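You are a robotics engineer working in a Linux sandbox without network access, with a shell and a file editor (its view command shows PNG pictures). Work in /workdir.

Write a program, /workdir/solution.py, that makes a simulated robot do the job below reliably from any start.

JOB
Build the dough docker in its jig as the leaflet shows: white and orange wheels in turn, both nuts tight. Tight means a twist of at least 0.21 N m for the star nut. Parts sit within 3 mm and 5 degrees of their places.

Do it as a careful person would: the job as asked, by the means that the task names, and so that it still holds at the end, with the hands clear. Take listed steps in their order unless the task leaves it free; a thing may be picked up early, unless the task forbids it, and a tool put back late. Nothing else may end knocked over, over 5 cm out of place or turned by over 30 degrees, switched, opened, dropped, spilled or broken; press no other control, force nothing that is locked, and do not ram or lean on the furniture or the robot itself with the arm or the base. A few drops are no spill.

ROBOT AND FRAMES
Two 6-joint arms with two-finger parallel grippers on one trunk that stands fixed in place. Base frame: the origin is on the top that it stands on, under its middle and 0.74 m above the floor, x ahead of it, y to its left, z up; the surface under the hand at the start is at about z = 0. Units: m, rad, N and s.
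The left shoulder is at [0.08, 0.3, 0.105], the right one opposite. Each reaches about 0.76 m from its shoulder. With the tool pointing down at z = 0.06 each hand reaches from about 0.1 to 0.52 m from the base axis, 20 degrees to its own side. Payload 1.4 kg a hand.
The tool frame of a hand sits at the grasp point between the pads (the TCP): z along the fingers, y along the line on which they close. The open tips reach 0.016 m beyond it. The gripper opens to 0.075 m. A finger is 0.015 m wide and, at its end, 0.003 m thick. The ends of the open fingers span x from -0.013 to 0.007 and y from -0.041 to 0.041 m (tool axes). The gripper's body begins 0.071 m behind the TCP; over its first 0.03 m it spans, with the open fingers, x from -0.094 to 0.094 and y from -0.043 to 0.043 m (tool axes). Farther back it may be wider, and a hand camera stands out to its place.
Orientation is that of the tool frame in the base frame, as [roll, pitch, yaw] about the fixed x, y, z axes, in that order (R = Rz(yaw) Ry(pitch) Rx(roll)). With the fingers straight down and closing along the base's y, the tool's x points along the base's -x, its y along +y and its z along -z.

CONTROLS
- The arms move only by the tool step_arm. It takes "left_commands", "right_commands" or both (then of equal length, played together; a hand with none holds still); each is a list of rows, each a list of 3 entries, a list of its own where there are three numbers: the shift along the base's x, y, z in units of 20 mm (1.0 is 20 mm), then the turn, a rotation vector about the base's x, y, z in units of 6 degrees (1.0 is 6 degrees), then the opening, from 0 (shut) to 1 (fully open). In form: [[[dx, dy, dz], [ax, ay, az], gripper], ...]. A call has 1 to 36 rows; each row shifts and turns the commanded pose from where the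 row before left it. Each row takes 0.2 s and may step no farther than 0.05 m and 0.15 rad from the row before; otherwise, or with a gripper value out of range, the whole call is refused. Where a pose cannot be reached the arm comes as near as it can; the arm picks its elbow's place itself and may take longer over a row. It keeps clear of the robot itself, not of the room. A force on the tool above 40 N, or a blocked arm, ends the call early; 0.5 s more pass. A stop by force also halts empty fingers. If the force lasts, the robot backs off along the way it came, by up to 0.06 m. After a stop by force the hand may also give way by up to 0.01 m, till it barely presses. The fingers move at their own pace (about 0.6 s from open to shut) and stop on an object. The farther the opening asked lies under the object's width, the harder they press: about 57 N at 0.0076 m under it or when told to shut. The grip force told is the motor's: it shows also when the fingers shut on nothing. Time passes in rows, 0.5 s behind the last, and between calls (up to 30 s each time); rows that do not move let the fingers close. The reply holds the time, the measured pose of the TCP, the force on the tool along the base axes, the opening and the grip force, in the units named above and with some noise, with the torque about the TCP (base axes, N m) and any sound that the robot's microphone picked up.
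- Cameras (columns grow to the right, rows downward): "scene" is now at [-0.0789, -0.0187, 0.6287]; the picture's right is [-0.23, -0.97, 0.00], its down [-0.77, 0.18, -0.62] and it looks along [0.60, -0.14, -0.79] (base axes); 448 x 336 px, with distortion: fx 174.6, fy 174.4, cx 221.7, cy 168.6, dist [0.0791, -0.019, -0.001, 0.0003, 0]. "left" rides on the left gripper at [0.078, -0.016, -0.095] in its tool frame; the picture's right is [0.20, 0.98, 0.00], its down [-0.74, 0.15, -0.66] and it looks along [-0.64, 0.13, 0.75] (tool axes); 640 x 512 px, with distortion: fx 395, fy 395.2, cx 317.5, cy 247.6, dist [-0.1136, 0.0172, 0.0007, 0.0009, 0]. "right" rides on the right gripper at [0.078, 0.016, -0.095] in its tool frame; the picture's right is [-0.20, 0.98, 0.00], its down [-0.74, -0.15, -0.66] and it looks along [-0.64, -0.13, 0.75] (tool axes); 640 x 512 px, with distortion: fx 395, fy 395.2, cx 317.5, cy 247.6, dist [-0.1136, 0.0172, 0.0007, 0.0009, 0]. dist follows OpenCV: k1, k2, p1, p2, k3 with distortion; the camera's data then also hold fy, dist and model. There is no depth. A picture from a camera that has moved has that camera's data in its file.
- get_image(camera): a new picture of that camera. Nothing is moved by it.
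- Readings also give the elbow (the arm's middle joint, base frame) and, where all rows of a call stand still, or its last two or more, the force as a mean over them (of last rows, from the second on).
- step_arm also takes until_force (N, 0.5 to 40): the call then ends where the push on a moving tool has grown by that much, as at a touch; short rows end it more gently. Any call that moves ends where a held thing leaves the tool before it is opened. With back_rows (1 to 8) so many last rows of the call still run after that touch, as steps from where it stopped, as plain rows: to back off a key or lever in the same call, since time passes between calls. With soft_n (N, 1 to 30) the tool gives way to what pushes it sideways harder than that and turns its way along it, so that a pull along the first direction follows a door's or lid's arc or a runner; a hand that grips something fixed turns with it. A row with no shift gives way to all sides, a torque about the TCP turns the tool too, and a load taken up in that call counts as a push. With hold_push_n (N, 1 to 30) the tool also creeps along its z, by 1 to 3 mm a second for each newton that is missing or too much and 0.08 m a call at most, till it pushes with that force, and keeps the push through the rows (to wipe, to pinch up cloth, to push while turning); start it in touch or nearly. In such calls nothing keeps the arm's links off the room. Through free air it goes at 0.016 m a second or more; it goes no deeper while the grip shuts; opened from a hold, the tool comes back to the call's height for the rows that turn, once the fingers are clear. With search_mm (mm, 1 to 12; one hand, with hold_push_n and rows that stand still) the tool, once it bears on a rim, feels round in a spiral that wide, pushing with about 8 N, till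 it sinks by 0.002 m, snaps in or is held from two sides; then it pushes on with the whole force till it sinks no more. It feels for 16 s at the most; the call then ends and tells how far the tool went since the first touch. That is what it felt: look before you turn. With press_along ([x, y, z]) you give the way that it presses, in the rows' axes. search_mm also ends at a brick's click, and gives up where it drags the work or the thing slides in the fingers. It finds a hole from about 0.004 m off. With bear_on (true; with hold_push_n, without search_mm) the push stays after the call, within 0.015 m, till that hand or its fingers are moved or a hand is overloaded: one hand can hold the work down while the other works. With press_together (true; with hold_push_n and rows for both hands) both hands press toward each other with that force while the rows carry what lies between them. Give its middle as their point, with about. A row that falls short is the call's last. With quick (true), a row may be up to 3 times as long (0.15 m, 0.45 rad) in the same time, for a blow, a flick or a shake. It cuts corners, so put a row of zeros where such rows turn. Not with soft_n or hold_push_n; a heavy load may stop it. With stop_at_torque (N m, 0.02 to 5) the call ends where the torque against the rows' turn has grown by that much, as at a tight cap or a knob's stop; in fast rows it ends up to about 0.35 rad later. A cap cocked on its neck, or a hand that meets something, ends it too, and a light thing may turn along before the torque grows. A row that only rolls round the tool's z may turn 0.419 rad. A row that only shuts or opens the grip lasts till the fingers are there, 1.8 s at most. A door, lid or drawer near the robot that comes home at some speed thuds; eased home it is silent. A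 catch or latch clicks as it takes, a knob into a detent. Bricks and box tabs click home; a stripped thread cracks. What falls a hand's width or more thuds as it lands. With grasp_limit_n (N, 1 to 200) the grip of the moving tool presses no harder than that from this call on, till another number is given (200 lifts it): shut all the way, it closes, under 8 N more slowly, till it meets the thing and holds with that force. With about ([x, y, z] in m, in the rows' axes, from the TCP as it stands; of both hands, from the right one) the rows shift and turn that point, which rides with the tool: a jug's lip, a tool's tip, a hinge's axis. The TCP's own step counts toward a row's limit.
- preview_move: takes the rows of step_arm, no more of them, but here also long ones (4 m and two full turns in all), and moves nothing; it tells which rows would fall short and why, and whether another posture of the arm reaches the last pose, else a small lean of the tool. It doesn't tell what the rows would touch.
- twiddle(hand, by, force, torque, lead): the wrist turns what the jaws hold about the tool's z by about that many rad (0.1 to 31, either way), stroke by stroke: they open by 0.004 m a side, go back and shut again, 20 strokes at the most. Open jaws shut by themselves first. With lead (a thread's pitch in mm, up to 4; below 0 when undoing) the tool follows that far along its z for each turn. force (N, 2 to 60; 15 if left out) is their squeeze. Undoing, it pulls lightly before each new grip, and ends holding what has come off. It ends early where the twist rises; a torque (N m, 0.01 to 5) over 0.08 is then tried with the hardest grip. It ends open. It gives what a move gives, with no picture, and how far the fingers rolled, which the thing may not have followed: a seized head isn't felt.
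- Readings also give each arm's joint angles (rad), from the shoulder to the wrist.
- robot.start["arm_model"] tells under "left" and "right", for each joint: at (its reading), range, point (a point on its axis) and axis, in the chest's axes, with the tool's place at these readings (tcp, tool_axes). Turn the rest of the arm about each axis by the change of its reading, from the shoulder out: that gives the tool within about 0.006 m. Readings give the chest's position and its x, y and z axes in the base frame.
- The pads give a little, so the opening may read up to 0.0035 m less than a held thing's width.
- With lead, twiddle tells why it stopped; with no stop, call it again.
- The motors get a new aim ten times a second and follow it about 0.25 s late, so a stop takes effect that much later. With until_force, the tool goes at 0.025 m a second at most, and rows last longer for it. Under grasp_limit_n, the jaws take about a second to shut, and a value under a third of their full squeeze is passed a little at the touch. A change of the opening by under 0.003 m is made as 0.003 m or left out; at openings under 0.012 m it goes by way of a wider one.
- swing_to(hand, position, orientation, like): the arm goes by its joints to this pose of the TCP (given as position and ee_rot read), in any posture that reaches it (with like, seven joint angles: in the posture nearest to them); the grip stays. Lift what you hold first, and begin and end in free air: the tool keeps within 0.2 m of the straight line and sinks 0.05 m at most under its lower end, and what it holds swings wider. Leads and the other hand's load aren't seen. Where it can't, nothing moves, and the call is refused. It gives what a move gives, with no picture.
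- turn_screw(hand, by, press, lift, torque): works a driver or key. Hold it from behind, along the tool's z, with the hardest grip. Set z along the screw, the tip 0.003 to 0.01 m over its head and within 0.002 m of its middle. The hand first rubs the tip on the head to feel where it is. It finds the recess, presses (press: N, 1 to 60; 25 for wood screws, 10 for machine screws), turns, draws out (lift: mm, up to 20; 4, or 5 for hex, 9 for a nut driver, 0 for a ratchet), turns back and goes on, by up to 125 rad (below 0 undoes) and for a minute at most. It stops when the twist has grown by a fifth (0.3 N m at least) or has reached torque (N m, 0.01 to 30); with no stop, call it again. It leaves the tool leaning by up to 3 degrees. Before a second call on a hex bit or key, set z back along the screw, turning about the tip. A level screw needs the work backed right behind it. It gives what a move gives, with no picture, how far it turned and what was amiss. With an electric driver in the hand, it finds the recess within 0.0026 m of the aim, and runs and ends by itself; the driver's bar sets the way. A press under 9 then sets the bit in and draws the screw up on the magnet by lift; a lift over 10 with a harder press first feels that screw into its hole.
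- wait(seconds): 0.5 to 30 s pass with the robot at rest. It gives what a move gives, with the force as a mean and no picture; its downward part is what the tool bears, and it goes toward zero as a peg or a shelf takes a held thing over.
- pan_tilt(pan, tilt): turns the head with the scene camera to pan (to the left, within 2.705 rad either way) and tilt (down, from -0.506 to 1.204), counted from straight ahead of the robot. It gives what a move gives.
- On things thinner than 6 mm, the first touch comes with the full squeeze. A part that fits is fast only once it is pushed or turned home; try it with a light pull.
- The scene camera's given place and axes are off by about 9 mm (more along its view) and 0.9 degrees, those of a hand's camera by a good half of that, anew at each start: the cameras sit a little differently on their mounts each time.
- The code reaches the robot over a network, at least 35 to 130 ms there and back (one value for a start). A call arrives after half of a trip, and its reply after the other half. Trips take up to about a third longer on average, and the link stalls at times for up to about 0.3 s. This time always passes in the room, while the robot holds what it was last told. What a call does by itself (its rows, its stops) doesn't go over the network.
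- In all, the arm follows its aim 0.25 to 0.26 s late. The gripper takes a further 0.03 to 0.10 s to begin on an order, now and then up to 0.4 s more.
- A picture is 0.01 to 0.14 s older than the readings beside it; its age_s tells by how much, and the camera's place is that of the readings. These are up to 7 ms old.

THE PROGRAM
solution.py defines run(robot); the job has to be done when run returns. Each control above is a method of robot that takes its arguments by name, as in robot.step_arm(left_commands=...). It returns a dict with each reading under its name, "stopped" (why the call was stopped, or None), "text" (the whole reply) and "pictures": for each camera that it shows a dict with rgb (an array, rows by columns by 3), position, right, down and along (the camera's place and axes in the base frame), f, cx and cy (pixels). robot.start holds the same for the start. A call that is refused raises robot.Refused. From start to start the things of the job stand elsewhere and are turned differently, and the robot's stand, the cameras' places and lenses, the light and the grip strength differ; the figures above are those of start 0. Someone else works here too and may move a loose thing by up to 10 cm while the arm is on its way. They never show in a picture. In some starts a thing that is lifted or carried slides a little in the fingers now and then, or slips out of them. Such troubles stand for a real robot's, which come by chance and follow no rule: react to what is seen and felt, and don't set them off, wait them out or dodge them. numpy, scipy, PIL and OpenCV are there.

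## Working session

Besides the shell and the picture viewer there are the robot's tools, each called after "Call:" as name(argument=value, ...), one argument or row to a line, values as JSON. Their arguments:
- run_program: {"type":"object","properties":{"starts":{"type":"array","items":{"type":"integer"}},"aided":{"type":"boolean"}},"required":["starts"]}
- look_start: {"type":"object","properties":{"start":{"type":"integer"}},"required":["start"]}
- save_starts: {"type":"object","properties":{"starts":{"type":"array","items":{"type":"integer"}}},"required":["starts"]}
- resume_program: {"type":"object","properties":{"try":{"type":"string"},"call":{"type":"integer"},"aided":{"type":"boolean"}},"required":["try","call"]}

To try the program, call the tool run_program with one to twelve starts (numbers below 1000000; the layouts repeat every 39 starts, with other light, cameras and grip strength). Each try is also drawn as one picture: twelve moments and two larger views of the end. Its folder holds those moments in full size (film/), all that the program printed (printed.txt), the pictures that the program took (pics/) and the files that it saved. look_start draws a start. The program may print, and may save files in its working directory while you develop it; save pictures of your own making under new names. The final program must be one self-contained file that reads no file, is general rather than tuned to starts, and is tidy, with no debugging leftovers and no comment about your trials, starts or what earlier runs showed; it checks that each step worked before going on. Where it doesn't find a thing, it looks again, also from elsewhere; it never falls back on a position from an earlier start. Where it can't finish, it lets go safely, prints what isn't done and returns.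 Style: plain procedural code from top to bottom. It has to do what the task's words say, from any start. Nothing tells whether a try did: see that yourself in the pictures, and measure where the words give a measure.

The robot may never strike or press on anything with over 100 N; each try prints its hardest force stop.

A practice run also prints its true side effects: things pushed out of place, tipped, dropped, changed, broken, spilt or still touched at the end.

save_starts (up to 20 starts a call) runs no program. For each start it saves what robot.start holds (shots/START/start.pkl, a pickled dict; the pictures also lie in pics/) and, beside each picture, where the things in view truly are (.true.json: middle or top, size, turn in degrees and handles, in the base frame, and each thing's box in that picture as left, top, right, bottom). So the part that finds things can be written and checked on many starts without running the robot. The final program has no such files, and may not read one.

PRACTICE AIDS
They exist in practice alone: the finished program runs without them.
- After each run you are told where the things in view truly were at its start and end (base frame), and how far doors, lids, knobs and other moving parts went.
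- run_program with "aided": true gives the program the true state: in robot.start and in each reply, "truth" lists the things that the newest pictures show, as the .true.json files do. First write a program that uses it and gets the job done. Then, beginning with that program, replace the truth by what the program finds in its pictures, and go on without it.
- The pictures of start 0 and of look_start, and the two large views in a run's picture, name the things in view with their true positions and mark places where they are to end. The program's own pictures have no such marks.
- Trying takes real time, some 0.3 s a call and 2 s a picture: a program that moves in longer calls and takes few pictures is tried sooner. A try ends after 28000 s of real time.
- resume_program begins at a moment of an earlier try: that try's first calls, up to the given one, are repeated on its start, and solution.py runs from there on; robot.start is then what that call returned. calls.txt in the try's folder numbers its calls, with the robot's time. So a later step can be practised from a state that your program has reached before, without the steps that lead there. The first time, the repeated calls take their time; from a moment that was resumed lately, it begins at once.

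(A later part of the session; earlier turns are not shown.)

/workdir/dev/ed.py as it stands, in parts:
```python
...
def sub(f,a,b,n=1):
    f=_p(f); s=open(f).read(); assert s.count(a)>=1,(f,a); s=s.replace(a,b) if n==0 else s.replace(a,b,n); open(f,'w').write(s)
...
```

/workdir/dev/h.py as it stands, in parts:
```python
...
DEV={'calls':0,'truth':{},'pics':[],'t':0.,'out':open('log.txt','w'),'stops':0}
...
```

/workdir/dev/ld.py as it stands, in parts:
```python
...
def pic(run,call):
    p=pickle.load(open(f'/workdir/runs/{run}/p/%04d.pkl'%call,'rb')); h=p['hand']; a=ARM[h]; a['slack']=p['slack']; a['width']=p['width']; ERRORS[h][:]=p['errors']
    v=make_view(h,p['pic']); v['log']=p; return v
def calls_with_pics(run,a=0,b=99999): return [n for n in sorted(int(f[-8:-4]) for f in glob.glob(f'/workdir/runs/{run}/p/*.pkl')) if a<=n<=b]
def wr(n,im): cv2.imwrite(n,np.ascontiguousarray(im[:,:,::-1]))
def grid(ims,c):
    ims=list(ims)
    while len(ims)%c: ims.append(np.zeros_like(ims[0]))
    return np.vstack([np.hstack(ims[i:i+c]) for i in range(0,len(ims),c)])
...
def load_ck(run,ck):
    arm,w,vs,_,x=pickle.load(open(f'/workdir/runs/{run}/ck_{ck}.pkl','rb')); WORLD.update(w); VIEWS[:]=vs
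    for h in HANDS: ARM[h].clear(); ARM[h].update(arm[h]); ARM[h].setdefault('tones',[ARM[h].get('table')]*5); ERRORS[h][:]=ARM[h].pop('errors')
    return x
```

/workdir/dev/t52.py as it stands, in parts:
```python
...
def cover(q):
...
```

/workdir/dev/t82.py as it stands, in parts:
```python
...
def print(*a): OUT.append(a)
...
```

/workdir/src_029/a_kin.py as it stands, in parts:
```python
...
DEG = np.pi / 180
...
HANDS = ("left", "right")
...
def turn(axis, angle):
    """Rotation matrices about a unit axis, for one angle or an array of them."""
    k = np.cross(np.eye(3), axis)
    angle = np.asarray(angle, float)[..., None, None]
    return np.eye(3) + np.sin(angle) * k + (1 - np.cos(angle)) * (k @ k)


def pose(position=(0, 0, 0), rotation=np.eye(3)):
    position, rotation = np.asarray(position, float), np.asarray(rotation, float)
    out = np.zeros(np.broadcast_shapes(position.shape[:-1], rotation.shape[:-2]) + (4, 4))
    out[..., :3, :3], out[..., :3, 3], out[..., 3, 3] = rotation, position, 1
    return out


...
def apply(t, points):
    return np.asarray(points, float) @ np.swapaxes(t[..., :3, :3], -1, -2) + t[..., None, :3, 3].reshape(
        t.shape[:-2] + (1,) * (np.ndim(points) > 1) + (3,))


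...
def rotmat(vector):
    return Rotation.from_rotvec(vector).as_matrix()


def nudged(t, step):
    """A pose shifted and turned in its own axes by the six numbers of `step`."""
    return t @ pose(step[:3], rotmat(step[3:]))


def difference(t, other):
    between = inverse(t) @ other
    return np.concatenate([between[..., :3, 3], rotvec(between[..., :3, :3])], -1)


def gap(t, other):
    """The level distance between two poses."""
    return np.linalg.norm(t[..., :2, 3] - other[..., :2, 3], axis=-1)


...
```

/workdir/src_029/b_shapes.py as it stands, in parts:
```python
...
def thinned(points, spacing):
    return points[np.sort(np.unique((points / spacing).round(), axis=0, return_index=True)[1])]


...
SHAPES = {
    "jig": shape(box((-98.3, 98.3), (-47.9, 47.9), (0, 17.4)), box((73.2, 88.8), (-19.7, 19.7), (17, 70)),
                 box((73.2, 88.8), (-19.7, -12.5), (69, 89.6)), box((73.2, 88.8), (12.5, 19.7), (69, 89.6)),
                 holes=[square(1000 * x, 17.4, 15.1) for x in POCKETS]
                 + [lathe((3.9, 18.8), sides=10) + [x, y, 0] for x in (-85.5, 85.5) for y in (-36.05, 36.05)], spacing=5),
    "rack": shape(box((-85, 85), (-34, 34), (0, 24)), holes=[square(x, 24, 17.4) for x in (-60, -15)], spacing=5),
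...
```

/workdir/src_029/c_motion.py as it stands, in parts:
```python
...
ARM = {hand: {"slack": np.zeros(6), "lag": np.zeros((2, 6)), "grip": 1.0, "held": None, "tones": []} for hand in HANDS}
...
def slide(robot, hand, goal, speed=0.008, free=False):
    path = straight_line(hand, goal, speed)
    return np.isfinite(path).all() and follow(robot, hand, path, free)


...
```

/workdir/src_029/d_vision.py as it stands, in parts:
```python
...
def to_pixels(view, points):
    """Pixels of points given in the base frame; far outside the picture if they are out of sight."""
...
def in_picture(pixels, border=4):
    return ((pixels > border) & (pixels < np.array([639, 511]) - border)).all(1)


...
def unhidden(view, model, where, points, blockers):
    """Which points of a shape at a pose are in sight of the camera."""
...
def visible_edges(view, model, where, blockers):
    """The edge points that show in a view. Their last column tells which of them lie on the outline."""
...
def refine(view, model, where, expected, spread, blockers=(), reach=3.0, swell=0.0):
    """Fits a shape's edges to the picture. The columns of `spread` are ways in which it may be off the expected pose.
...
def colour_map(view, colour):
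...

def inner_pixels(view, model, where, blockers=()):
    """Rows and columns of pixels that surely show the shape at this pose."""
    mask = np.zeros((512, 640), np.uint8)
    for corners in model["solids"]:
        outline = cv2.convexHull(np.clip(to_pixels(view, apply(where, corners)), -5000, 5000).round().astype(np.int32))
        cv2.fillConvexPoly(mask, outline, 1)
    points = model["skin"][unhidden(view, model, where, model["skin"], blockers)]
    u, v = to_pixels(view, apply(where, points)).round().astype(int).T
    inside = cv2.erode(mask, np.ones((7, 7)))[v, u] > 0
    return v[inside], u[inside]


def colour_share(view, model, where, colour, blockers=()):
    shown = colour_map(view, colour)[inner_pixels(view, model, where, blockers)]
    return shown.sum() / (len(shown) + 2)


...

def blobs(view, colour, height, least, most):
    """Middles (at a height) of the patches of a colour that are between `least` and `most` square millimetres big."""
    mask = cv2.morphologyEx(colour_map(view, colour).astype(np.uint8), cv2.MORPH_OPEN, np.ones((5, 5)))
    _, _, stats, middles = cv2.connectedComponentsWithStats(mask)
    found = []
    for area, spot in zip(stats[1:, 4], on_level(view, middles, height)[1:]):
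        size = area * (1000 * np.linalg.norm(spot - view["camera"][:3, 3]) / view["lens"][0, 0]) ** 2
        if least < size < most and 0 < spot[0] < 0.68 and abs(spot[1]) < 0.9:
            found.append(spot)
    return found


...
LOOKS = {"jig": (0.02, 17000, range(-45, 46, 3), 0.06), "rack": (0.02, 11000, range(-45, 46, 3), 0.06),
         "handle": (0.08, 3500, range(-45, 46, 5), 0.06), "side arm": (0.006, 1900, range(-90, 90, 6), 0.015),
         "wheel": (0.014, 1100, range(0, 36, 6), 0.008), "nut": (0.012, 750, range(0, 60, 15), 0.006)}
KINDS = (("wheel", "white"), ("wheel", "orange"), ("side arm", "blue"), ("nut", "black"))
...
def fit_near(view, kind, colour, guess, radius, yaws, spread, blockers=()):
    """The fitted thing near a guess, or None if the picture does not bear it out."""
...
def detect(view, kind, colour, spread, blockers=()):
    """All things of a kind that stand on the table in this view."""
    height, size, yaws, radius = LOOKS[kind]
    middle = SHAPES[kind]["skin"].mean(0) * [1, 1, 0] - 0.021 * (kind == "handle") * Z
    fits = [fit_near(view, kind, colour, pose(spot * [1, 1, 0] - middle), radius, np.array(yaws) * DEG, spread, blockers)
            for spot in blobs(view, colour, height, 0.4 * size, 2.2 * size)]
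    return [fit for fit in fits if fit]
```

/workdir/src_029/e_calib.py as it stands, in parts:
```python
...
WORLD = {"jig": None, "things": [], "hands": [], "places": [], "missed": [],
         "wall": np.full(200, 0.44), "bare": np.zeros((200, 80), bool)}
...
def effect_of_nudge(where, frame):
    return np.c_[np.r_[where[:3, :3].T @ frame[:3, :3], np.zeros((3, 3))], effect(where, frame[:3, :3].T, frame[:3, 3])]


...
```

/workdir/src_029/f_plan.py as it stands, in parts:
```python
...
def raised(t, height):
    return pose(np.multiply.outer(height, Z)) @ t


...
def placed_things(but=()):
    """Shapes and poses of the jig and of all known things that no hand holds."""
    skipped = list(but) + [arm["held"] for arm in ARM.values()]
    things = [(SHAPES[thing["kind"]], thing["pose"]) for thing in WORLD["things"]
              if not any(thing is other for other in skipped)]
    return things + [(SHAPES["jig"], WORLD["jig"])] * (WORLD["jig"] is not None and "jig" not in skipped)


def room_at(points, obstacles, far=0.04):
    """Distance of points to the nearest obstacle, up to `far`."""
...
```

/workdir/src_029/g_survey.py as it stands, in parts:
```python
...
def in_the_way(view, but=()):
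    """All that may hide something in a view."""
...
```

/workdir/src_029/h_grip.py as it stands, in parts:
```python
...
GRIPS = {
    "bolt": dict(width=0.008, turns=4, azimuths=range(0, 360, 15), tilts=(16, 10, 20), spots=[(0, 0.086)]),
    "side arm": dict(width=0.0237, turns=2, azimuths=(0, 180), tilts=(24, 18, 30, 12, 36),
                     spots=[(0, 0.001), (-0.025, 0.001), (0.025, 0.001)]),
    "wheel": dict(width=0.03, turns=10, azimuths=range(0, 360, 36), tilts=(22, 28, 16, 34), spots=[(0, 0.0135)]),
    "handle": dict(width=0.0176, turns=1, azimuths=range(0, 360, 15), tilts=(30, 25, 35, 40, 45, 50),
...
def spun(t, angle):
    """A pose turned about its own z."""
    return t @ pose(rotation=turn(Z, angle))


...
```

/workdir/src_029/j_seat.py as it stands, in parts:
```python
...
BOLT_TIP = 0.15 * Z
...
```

```bash
cd /workdir && cat dev/ed.py
python3 - <<'EOF'
exec(open('dev/ed.py').read())
# ---- vision helpers
sub('d_vision','''def inner_pixels(view, model, where, blockers=()):
    """Rows and columns of pixels that surely show the shape at this pose."""
    mask = np.zeros((512, 640), np.uint8)
    for corners in model["solids"]:
        outline = cv2.convexHull(np.clip(to_pixels(view, apply(where, corners)), -5000, 5000).round().astype(np.int32))
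        cv2.fillConvexPoly(mask, outline, 1)
    points = model["skin"][unhidden(view, model, where, model["skin"], blockers)]
    u, v = to_pixels(view, apply(where, points)).round().astype(int).T
    inside = cv2.erode(mask, np.ones((7, 7)))[v, u] > 0
    return v[inside], u[inside]


def colour_share(view, model, where, colour, blockers=()):
    shown = colour_map(view, colour)[inner_pixels(view, model, where, blockers)]
    return shown.sum() / (len(shown) + 2)
''','''def silhouette(view, placed):
    """The pixels that shapes at their poses cover."""
    mask = np.zeros((512, 640), np.uint8)
    for model, where in placed:
        for corners in model["solids"]:
            outline = np.clip(to_pixels(view, apply(where, corners)), -5000, 5000)
            cv2.fillConvexPoly(mask, cv2.convexHull(outline.round().astype(np.int32)), 1)
    return mask


def colour_share(view, model, where, colour, blockers=()):
    """How much of what surely shows a shape at this pose has the colour."""
    points = model["skin"][unhidden(view, model, where, model["skin"], blockers)]
    u, v = to_pixels(view, apply(where, points)).round().astype(int).T
    shown = colour_map(view, colour)[v, u][cv2.erode(silhouette(view, [(model, where)]), np.ones((7, 7)))[v, u] > 0]
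    return shown.sum() / (len(shown) + 2)
''')
sub('d_vision','''def blobs(view, colour, height, least, most):
    """Middles (at a height) of the patches of a colour that are between `least` and `most` square millimetres big."""
    mask = cv2.morphologyEx(colour_map(view, colour).astype(np.uint8), cv2.MORPH_OPEN, np.ones((5, 5)))
    _, _, stats, middles = cv2.connectedComponentsWithStats(mask)''','''def blobs(view, mask, height, least, most):
    """Middles (at a height) of the patches in a mask that are between `least` and `most` square millimetres big."""
    _, _, stats, middles = cv2.connectedComponentsWithStats(mask.astype(np.uint8))''')
sub('d_vision','''    fits = [fit_near(view, kind, colour, pose(spot * [1, 1, 0] - middle), radius, np.array(yaws) * DEG, spread, blockers)
            for spot in blobs(view, colour, height, 0.4 * size, 2.2 * size)]''','''    mask = cv2.morphologyEx(colour_map(view, colour), cv2.MORPH_OPEN, np.ones((5, 5)))
    fits = [fit_near(view, kind, colour, pose(spot * [1, 1, 0] - middle), radius, np.array(yaws) * DEG, spread, blockers)
            for spot in blobs(view, mask, height, 0.4 * size, 2.2 * size)]''')
sub('d_vision','''    middle = SHAPES[kind]["skin"].mean(0) * [1, 1, 0] - 0.021 * (kind == "handle") * Z
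''','''    middle = SHAPES[kind]["skin"].mean(0) * [1, 1, 0]
''')
sub('d_vision','''         "handle": (0.08, 3500, range(-45, 46, 5), 0.06), "side arm": (0.006, 1900, range(-90, 90, 6), 0.015),
         "wheel": (0.014, 1100, range(0, 36, 6), 0.008), "nut": (0.012, 750, range(0, 60, 15), 0.006)}''','''         "side arm": (0.006, 1900, range(-90, 90, 6), 0.015), "wheel": (0.014, 1100, range(0, 36, 6), 0.008),
         "nut": (0.012, 750, range(0, 60, 15), 0.006)}''')
EOF
grep -n "inner_pixels\|blobs(\|LOOKS\[" src/*.py
cat > src/g_tray.py <<'EOF'


# ---------------------------------------------------------------- finding parts that have fallen

SEEN_SIZES = {"bolt": 1000, "handle": 3900, "side arm": 1900, "wheel": 1100, "nut": 750}  # mm2
LONG = ("bolt", "handle")


def cover_best(clues, kind, spot):
    """The pose near a spot at which a part lies best within its colour in all views, from ever finer random trials."""
    random, skin = np.random.default_rng(0), SHAPES[kind]["skin"]
    points = thinned(skin, 0.007) - skin.mean(0)
    azimuth, lean, spin = random.normal([0, np.pi / 2 * (kind in LONG), 0], [9, 0.2 if kind in LONG else 0.4, 9], (1500, 3)).T
    poses = pose(spot + random.normal(0, 0.008, (1500, 3)), turn(Z, azimuth) @ turn(X, lean) @ turn(Z, spin))
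    for size in np.geomspace(1, 0.08, 10):
        placed = apply(poses, points)
        cost = -1000 * np.minimum(placed[..., 2].min(1), 0)
        for view, misses in clues:
            u, v = np.clip(to_pixels(view, placed.reshape(-1, 3)).round(), 0, [639, 511]).astype(int).T
            cost += misses[v, u].reshape(len(poses), -1).mean(1)
        best = poses[cost.argsort()[:15]]
        steps = random.normal(0, size, (15, 25, 6)) * random.random((15, 25, 1)) * (np.arange(25) > 0)[:, None]
        poses = (best[:, None] @ pose(0.012 * steps[..., :3], rotmat(0.25 * steps.reshape(-1, 6)[:, 3:]).reshape(15, 25, 3, 3)))
        poses = poses.reshape(-1, 4, 4)
    return best[0] @ pose(-skin.mean(0))


def fit_in_views(views, kind, guess):
    """A part's pose near a guess and how well its edges fit there in the three views that show most of it."""
    model = SHAPES[kind]
    views = sorted(views, key=lambda view: -unhidden(view, model, guess, model["skin"], in_the_way(view)).sum())[:3]
    spread = effect_of_nudge(np.eye(4), pose(model["middle"])) * [0.003, 0.003, 0.003, 0.1, 0.1, 0.3]
    best = (0, guess)
    starts = spun(guess, np.arange(3) * 2 * np.pi / 3 / GRIPS[kind]["turns"]) if kind in ("bolt", "wheel", "nut") else [guess]
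    if kind == "bolt":
        starts = [*starts, *(starts @ pose(BOLT_TIP, turn(X, np.pi)))]
    for start in starts:
        fits = [refine(view, model, start, start, spread, in_the_way(view), reach=6) for view in views]
        fits = sorted(filter(None, fits), key=lambda fit: -fit["score"])[:2]
        if len(fits) == 2:
            mean = nudged(fits[0]["pose"], difference(fits[0]["pose"], fits[1]["pose"]) / 2)
            best = max(best, (np.mean([fit["score"] for fit in fits]), mean), key=lambda option: option[0])
    return best


def rested(kind, where):
    """A pose, raised or lowered a little so that the part just touches what lies under it."""
    poses = raised(where, np.arange(-0.006, 0.0061, 0.0005))
    points = apply(poses, SHAPES[kind]["skin"])
    return poses[np.abs(np.minimum(points[..., 2], room_at(points, placed_things())).min(1)).argmin()]


def find_fallen(views, kind, colour):
    """The pose of a part that lies anyhow on the table or on other things, and is not known yet; None if there is none."""
    clues, spots = [], []
    for view in views:
        known = [placed for placed in in_the_way(view) if placed[0] is not SHAPES["jig"] and placed[0] is not SHAPES["rack"]]
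        covered = cv2.dilate(silhouette(view, known), np.ones((7, 7))) > 0
        covered[[0, -1]] = covered[:, [0, -1]] = True
        mask = cv2.medianBlur(colour_map(view, colour or "white"), 3) * ~covered
        clues.append((view, np.where(covered, 2, np.minimum(cv2.distanceTransform(np.uint8(mask == 0), cv2.DIST_L2, 3), 15))))
        spots += blobs(view, mask, 0.015, 0.35 * SEEN_SIZES[kind], 2.2 * SEEN_SIZES[kind])
    spots = [spot for spot in spots if gap(pose(spot), WORLD["jig"]) < 0.6]
    best = (0.5, None)
    for _ in range(6):
        groups = [[other for other in spots if np.linalg.norm(other - spot) < 0.03] for spot in spots]
        if max(map(len, groups), default=0) < 2:
            break
        spot = np.median(max(groups, key=len), axis=0)
        spots = [other for other in spots if np.linalg.norm(other - spot) > 0.035]
        near = [clue for clue in clues if in_picture(to_pixels(clue[0], spot[None]))[0]]
        score, where = fit_in_views([view for view, _ in near], kind, cover_best(near, kind, spot))
        print("  fallen?", kind, spot, len(near), round(score, 2), apply(where, SHAPES[kind]["middle"]) * 1000, where[:3, 2])  # DEV
        best = max(best, (score, where), key=lambda option: option[0])
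    return None if best[1] is None else rested(kind, best[1])
EOF
cat > dev/t89.py <<'EOF'
exec(open('/workdir/dev/ld.py').read())
cases=[('029_start57',368,224,296),('029_start60',353,281,353),('029_start73',784,710,784),('028_start57',None,169,245),('028_start69',None,0,0)]
ims=[]
for run,ck,a,b in cases[:4]:
    cks=sorted(int(f.split('_')[-1][:-4]) for f in glob.glob(f'runs/{run}/ck_*.pkl')); load_ck(run,ck or min(c for c in cks if c>a+60))
    for h in HANDS: ARM[h]['held']=None
    V=[pic(run,c) for c in calls_with_pics(run,a,b)]; t0=time.time(); print(run,len(V),[(t['kind'],t['pose'][:2,3]) for t in WORLD['things'] if t['kind']=='bolt'])
    w=find_fallen(V,'bolt',None); T={tuple(t['centre']):t for v in V for t in v['log']['truth'] or [] if t['name']=='long bolt'}
    print('  ->',w is not None and apply(w,SHAPES['bolt']['middle'])*1000,[(t['centre'],t['tilt']) for t in T.values()],WORLD['jig'][:2,3]*1000,'%.0fs'%(time.time()-t0))
    if w is None: continue
    V.sort(key=lambda v:-unhidden(v,SHAPES['bolt'],w,SHAPES['bolt']['skin'],in_the_way(v)).sum())
    for v in V[:4]:
        im=cv2.resize(np.asarray(v['rgb']),None,fx=1.5,fy=1.5); e=visible_edges(v,SHAPES['bolt'],w,[]); px=(to_pixels(v,apply(w,e[:,:3]))+.5)*1.5-.5
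        for p in px.round().astype(int): cv2.circle(im,tuple(p),1,(255,0,0),-1)
        u,x=((px.min(0)+px.max(0))/2).astype(int); ims.append(np.pad(im,((150,150),(150,150),(0,0)))[x:x+300,u:u+300])
wr('/tmp/m.png',grid(ims,4))
EOF
python3 dev/t89.py
```

```text
def _p(f): return '/workdir/'+f if '/' in f else '/workdir/src/'+f+'.py'
def sub(f,a,b,n=1):
    f=_p(f); s=open(f).read(); assert s.count(a)>=1,(f,a); s=s.replace(a,b) if n==0 else s.replace(a,b,n); open(f,'w').write(s)
def cut(f,a,b,new):
    f=_p(f); s=open(f).read(); i=s.index(a); j=s.index(b,i) if b else len(s); open(f,'w').write(s[:i]+new+s[j:])
src/d_vision.py:219:def blobs(view, mask, height, least, most):
src/d_vision.py:254:    height, size, yaws, radius = LOOKS[kind]
src/d_vision.py:258:            for spot in blobs(view, mask, height, 0.4 * size, 2.2 * size)]
src/j_seat.py:242:    yaws = np.array(LOOKS[kind][2] if kind in ("wheel", "nut") else (-3, 0, 3)) * DEG
029_start57 32 [('bolt', array([0.36, 0.03]))]
  fallen? bolt [0.24 0.   0.02] 16 0.55 [234.54  -1.64  17.06] [-0.78 -0.6  -0.17]
  fallen? bolt [ 0.26 -0.4   0.02] 14 0.32 [ 341.37 -411.94   47.81] [-0.8   0.58 -0.14]
  fallen? bolt [ 0.47 -0.45  0.02] 14 0.4 [ 483.02 -442.14   65.86] [-0.74  0.03 -0.68]
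  fallen? bolt [ 0.47 -0.51  0.02] 12 0.5 [ 529.29 -484.05   45.91] [-0.91  0.1  -0.39]
  fallen? bolt [ 0.38 -0.4   0.02] 12 0.42 [ 414.02 -456.93   30.81] [ 0.96 -0.21 -0.2 ]
  fallen? bolt [ 0.01 -0.03  0.02] 7 0 [-23.41   5.21  42.83] [0.13 0.94 0.3 ]
  -> [234.54  -1.64  16.56] [([0.37, 0.03, 0.085], 0), ([0.244, -0.003, 0.015], 99)] [365.75  31.15] 8s
029_start60 32 [('bolt', array([0.37, 0.03])), ('bolt', array([ 0.36, -0.22]))]
  fallen? bolt [ 0.31 -0.26  0.02] 16 0.54 [ 306.39 -262.74   20.44] [-0.57 -0.8  -0.19]
  fallen? bolt [ 0.27 -0.4   0.02] 14 0.33 [ 346.03 -394.96   46.61] [0.89 0.43 0.12]
  fallen? bolt [ 0.47 -0.51  0.02] 14 0.45 [ 549.45 -497.5    41.18] [-0.35  0.84  0.42]
  fallen? bolt [0.02 0.03 0.02] 7 0 [-19.97   3.72  29.99] [ 0.72 -0.69  0.04]
  fallen? bolt [ 0.02 -0.03  0.02] 7 0.29 [  9.95 -34.84  10.45] [0.42 0.91 0.03]
  fallen? bolt [ 0.48 -0.44  0.02] 13 0.42 [ 496.97 -434.91   71.05] [-0.91  0.18 -0.37]
  -> [ 306.39 -262.74   18.44] [([0.306, -0.266, 0.018], 101), ([0.37, 0.03, 0.085], 0)] [373.12  32.7 ] 7s
029_start73 33 [('bolt', array([ 0.29, -0.21])), ('bolt', array([ 0.33, -0.21]))]
  fallen? bolt [ 0.23 -0.19  0.02] 13 0.63 [ 246.55 -193.14   23.9 ] [-0.89  0.27 -0.36]
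  fallen? bolt [ 0.27 -0.4   0.02] 14 0.41 [ 339.13 -397.09   39.95] [-0.88 -0.44 -0.16]
  fallen? bolt [ 0.47 -0.51  0.02] 12 0.42 [ 540.74 -501.33   67.88] [-0.12  0.93 -0.35]
  fallen? bolt [ 0.03 -0.01  0.02] 4 0.28 [18.19 34.91 29.39] [ 0.52 -0.83  0.22]
  fallen? bolt [ 0.53 -0.15  0.02] 16 0.42 [ 581.28 -160.11   40.11] [-0.96  0.18 -0.21]
  fallen? bolt [ 0.47 -0.45  0.02] 12 0.4 [ 484.05 -440.25   53.95] [-0.91  0.21 -0.35]
  -> [ 246.55 -193.14   29.9 ] [([0.257, -0.215, 0.077], 30), ([0.256, -0.196, 0.027], 96)] [366.38  32.  ] 8s
028_start57 32 [('bolt', array([0.36, 0.03]))]
  fallen? bolt [ 0.3  -0.02  0.02] 16 0.73 [304.04 -12.6   24.44] [-0.71 -0.7  -0.04]
  fallen? bolt [ 0.47 -0.45  0.02] 14 0.5 [ 535.42 -465.33   41.93] [-0.92  0.21 -0.32]
  fallen? bolt [ 0.27 -0.4   0.02] 14 0.47 [ 329.24 -420.1    40.49] [-0.78  0.62 -0.01]
  fallen? bolt [ 0.38 -0.39  0.02] 12 0.37 [ 437.18 -420.71   32.88] [-0.63  0.7   0.32]
  fallen? bolt [ 0.02 -0.03  0.02] 7 0.41 [49.83  3.51 67.46] [-0.48 -0.61 -0.63]
  fallen? bolt [ 0.47 -0.51  0.02] 12 0.56 [ 462.38 -467.6    26.01] [-0.06  0.97  0.22]
  -> [304.04 -12.6   18.44] [([0.308, -0.013, 0.022], 92), ([0.212, -0.107, 0.083], 0)] [368.4  31.1] 9s
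```

```bash
cd /workdir; ls; wc -l src/*.py; ls dev | head -150 | tr '\n' ' '; cat dev/mk.sh; cat dev/ed.py
```

```text
__pycache__
dev
pics
runs
shots
solution.py
src
src_023
src_026
src_028
src_029
start0
   134 src/a_kin.py
   121 src/b_shapes.py
   207 src/c_motion.py
   259 src/d_vision.py
    83 src/e_calib.py
   156 src/f_plan.py
   237 src/g_survey.py
    75 src/g_tray.py
   182 src/h_grip.py
   184 src/i_take.py
   265 src/j_seat.py
    74 src/k_nut.py
   128 src/l_run.py
  2105 total
NOTES.md ba1.py ba2.py ba3.py ba4.py boltpics.py crop.py dims.py ed.py gen1.py h.py kin.py lay.py layouts.pkl ld.py lg.sh lib0.py lib1.py m.png m2.png meas.py meas2.py mk.sh mont.py moved.py obs3.pkl old7b.pkl ov.py ov.sh ov0.png ov1.png poses.txt see.sh sightings.pkl sightings_lin.pkl sightings_new.pkl sightings_old.pkl t1.py t10.py t11.py t12.py t13.py t14.py t15.py t16.py t17.py t18.py t19.py t2.py t20.py t21.py t22.py t23.py t24.py t25.py t26.py t27.py t28.py t29.py t3.py t30.py t31.py t32.py t33.py t34.py t35.py t36.py t37.py t38.py t39.py t4.py t40.py t41.py t42.py t43.py t44.py t45.py t46.py t47.py t48.py t49.py t5.py t50.py t51.py t52.py t53.py t54.py t55.py t56.py t57.py t58.py t59.py t6.py t60.py t61.py t62.py t63.py t64.py t65.py t66.py t67.py t68.py t69.py t7.py t70.py t71.py t72.py t73.py t74.py t75.py t76.py t77.py t78.py t79.py t8.py t80.py t81.py t82.py t83.py t84.py t85.py t86.py t87.py t88.py t89.py t9.py tab.py v_lin.py vis.py why.py x_all.py x_arm.py x_bolt.py x_bolt2.py x_cal.py x_ctl.py x_fric.py x_n.py x_n2.py x_n3.py x_prev.py x_prev2.py x_quick.py x_round.py x_s.py x_survey.py zoom.py #!/bin/bash
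cd /workdir; cat src/*.py dev/h.py dev/$1.py > solution.py; python3 -m py_compile solution.py && wc -l solution.py
def _p(f): return '/workdir/'+f if '/' in f else '/workdir/src/'+f+'.py'
def sub(f,a,b,n=1):
    f=_p(f); s=open(f).read(); assert s.count(a)>=1,(f,a); s=s.replace(a,b) if n==0 else s.replace(a,b,n); open(f,'w').write(s)
def cut(f,a,b,new):
    f=_p(f); s=open(f).read(); i=s.index(a); j=s.index(b,i) if b else len(s); open(f,'w').write(s[:i]+new+s[j:])
```

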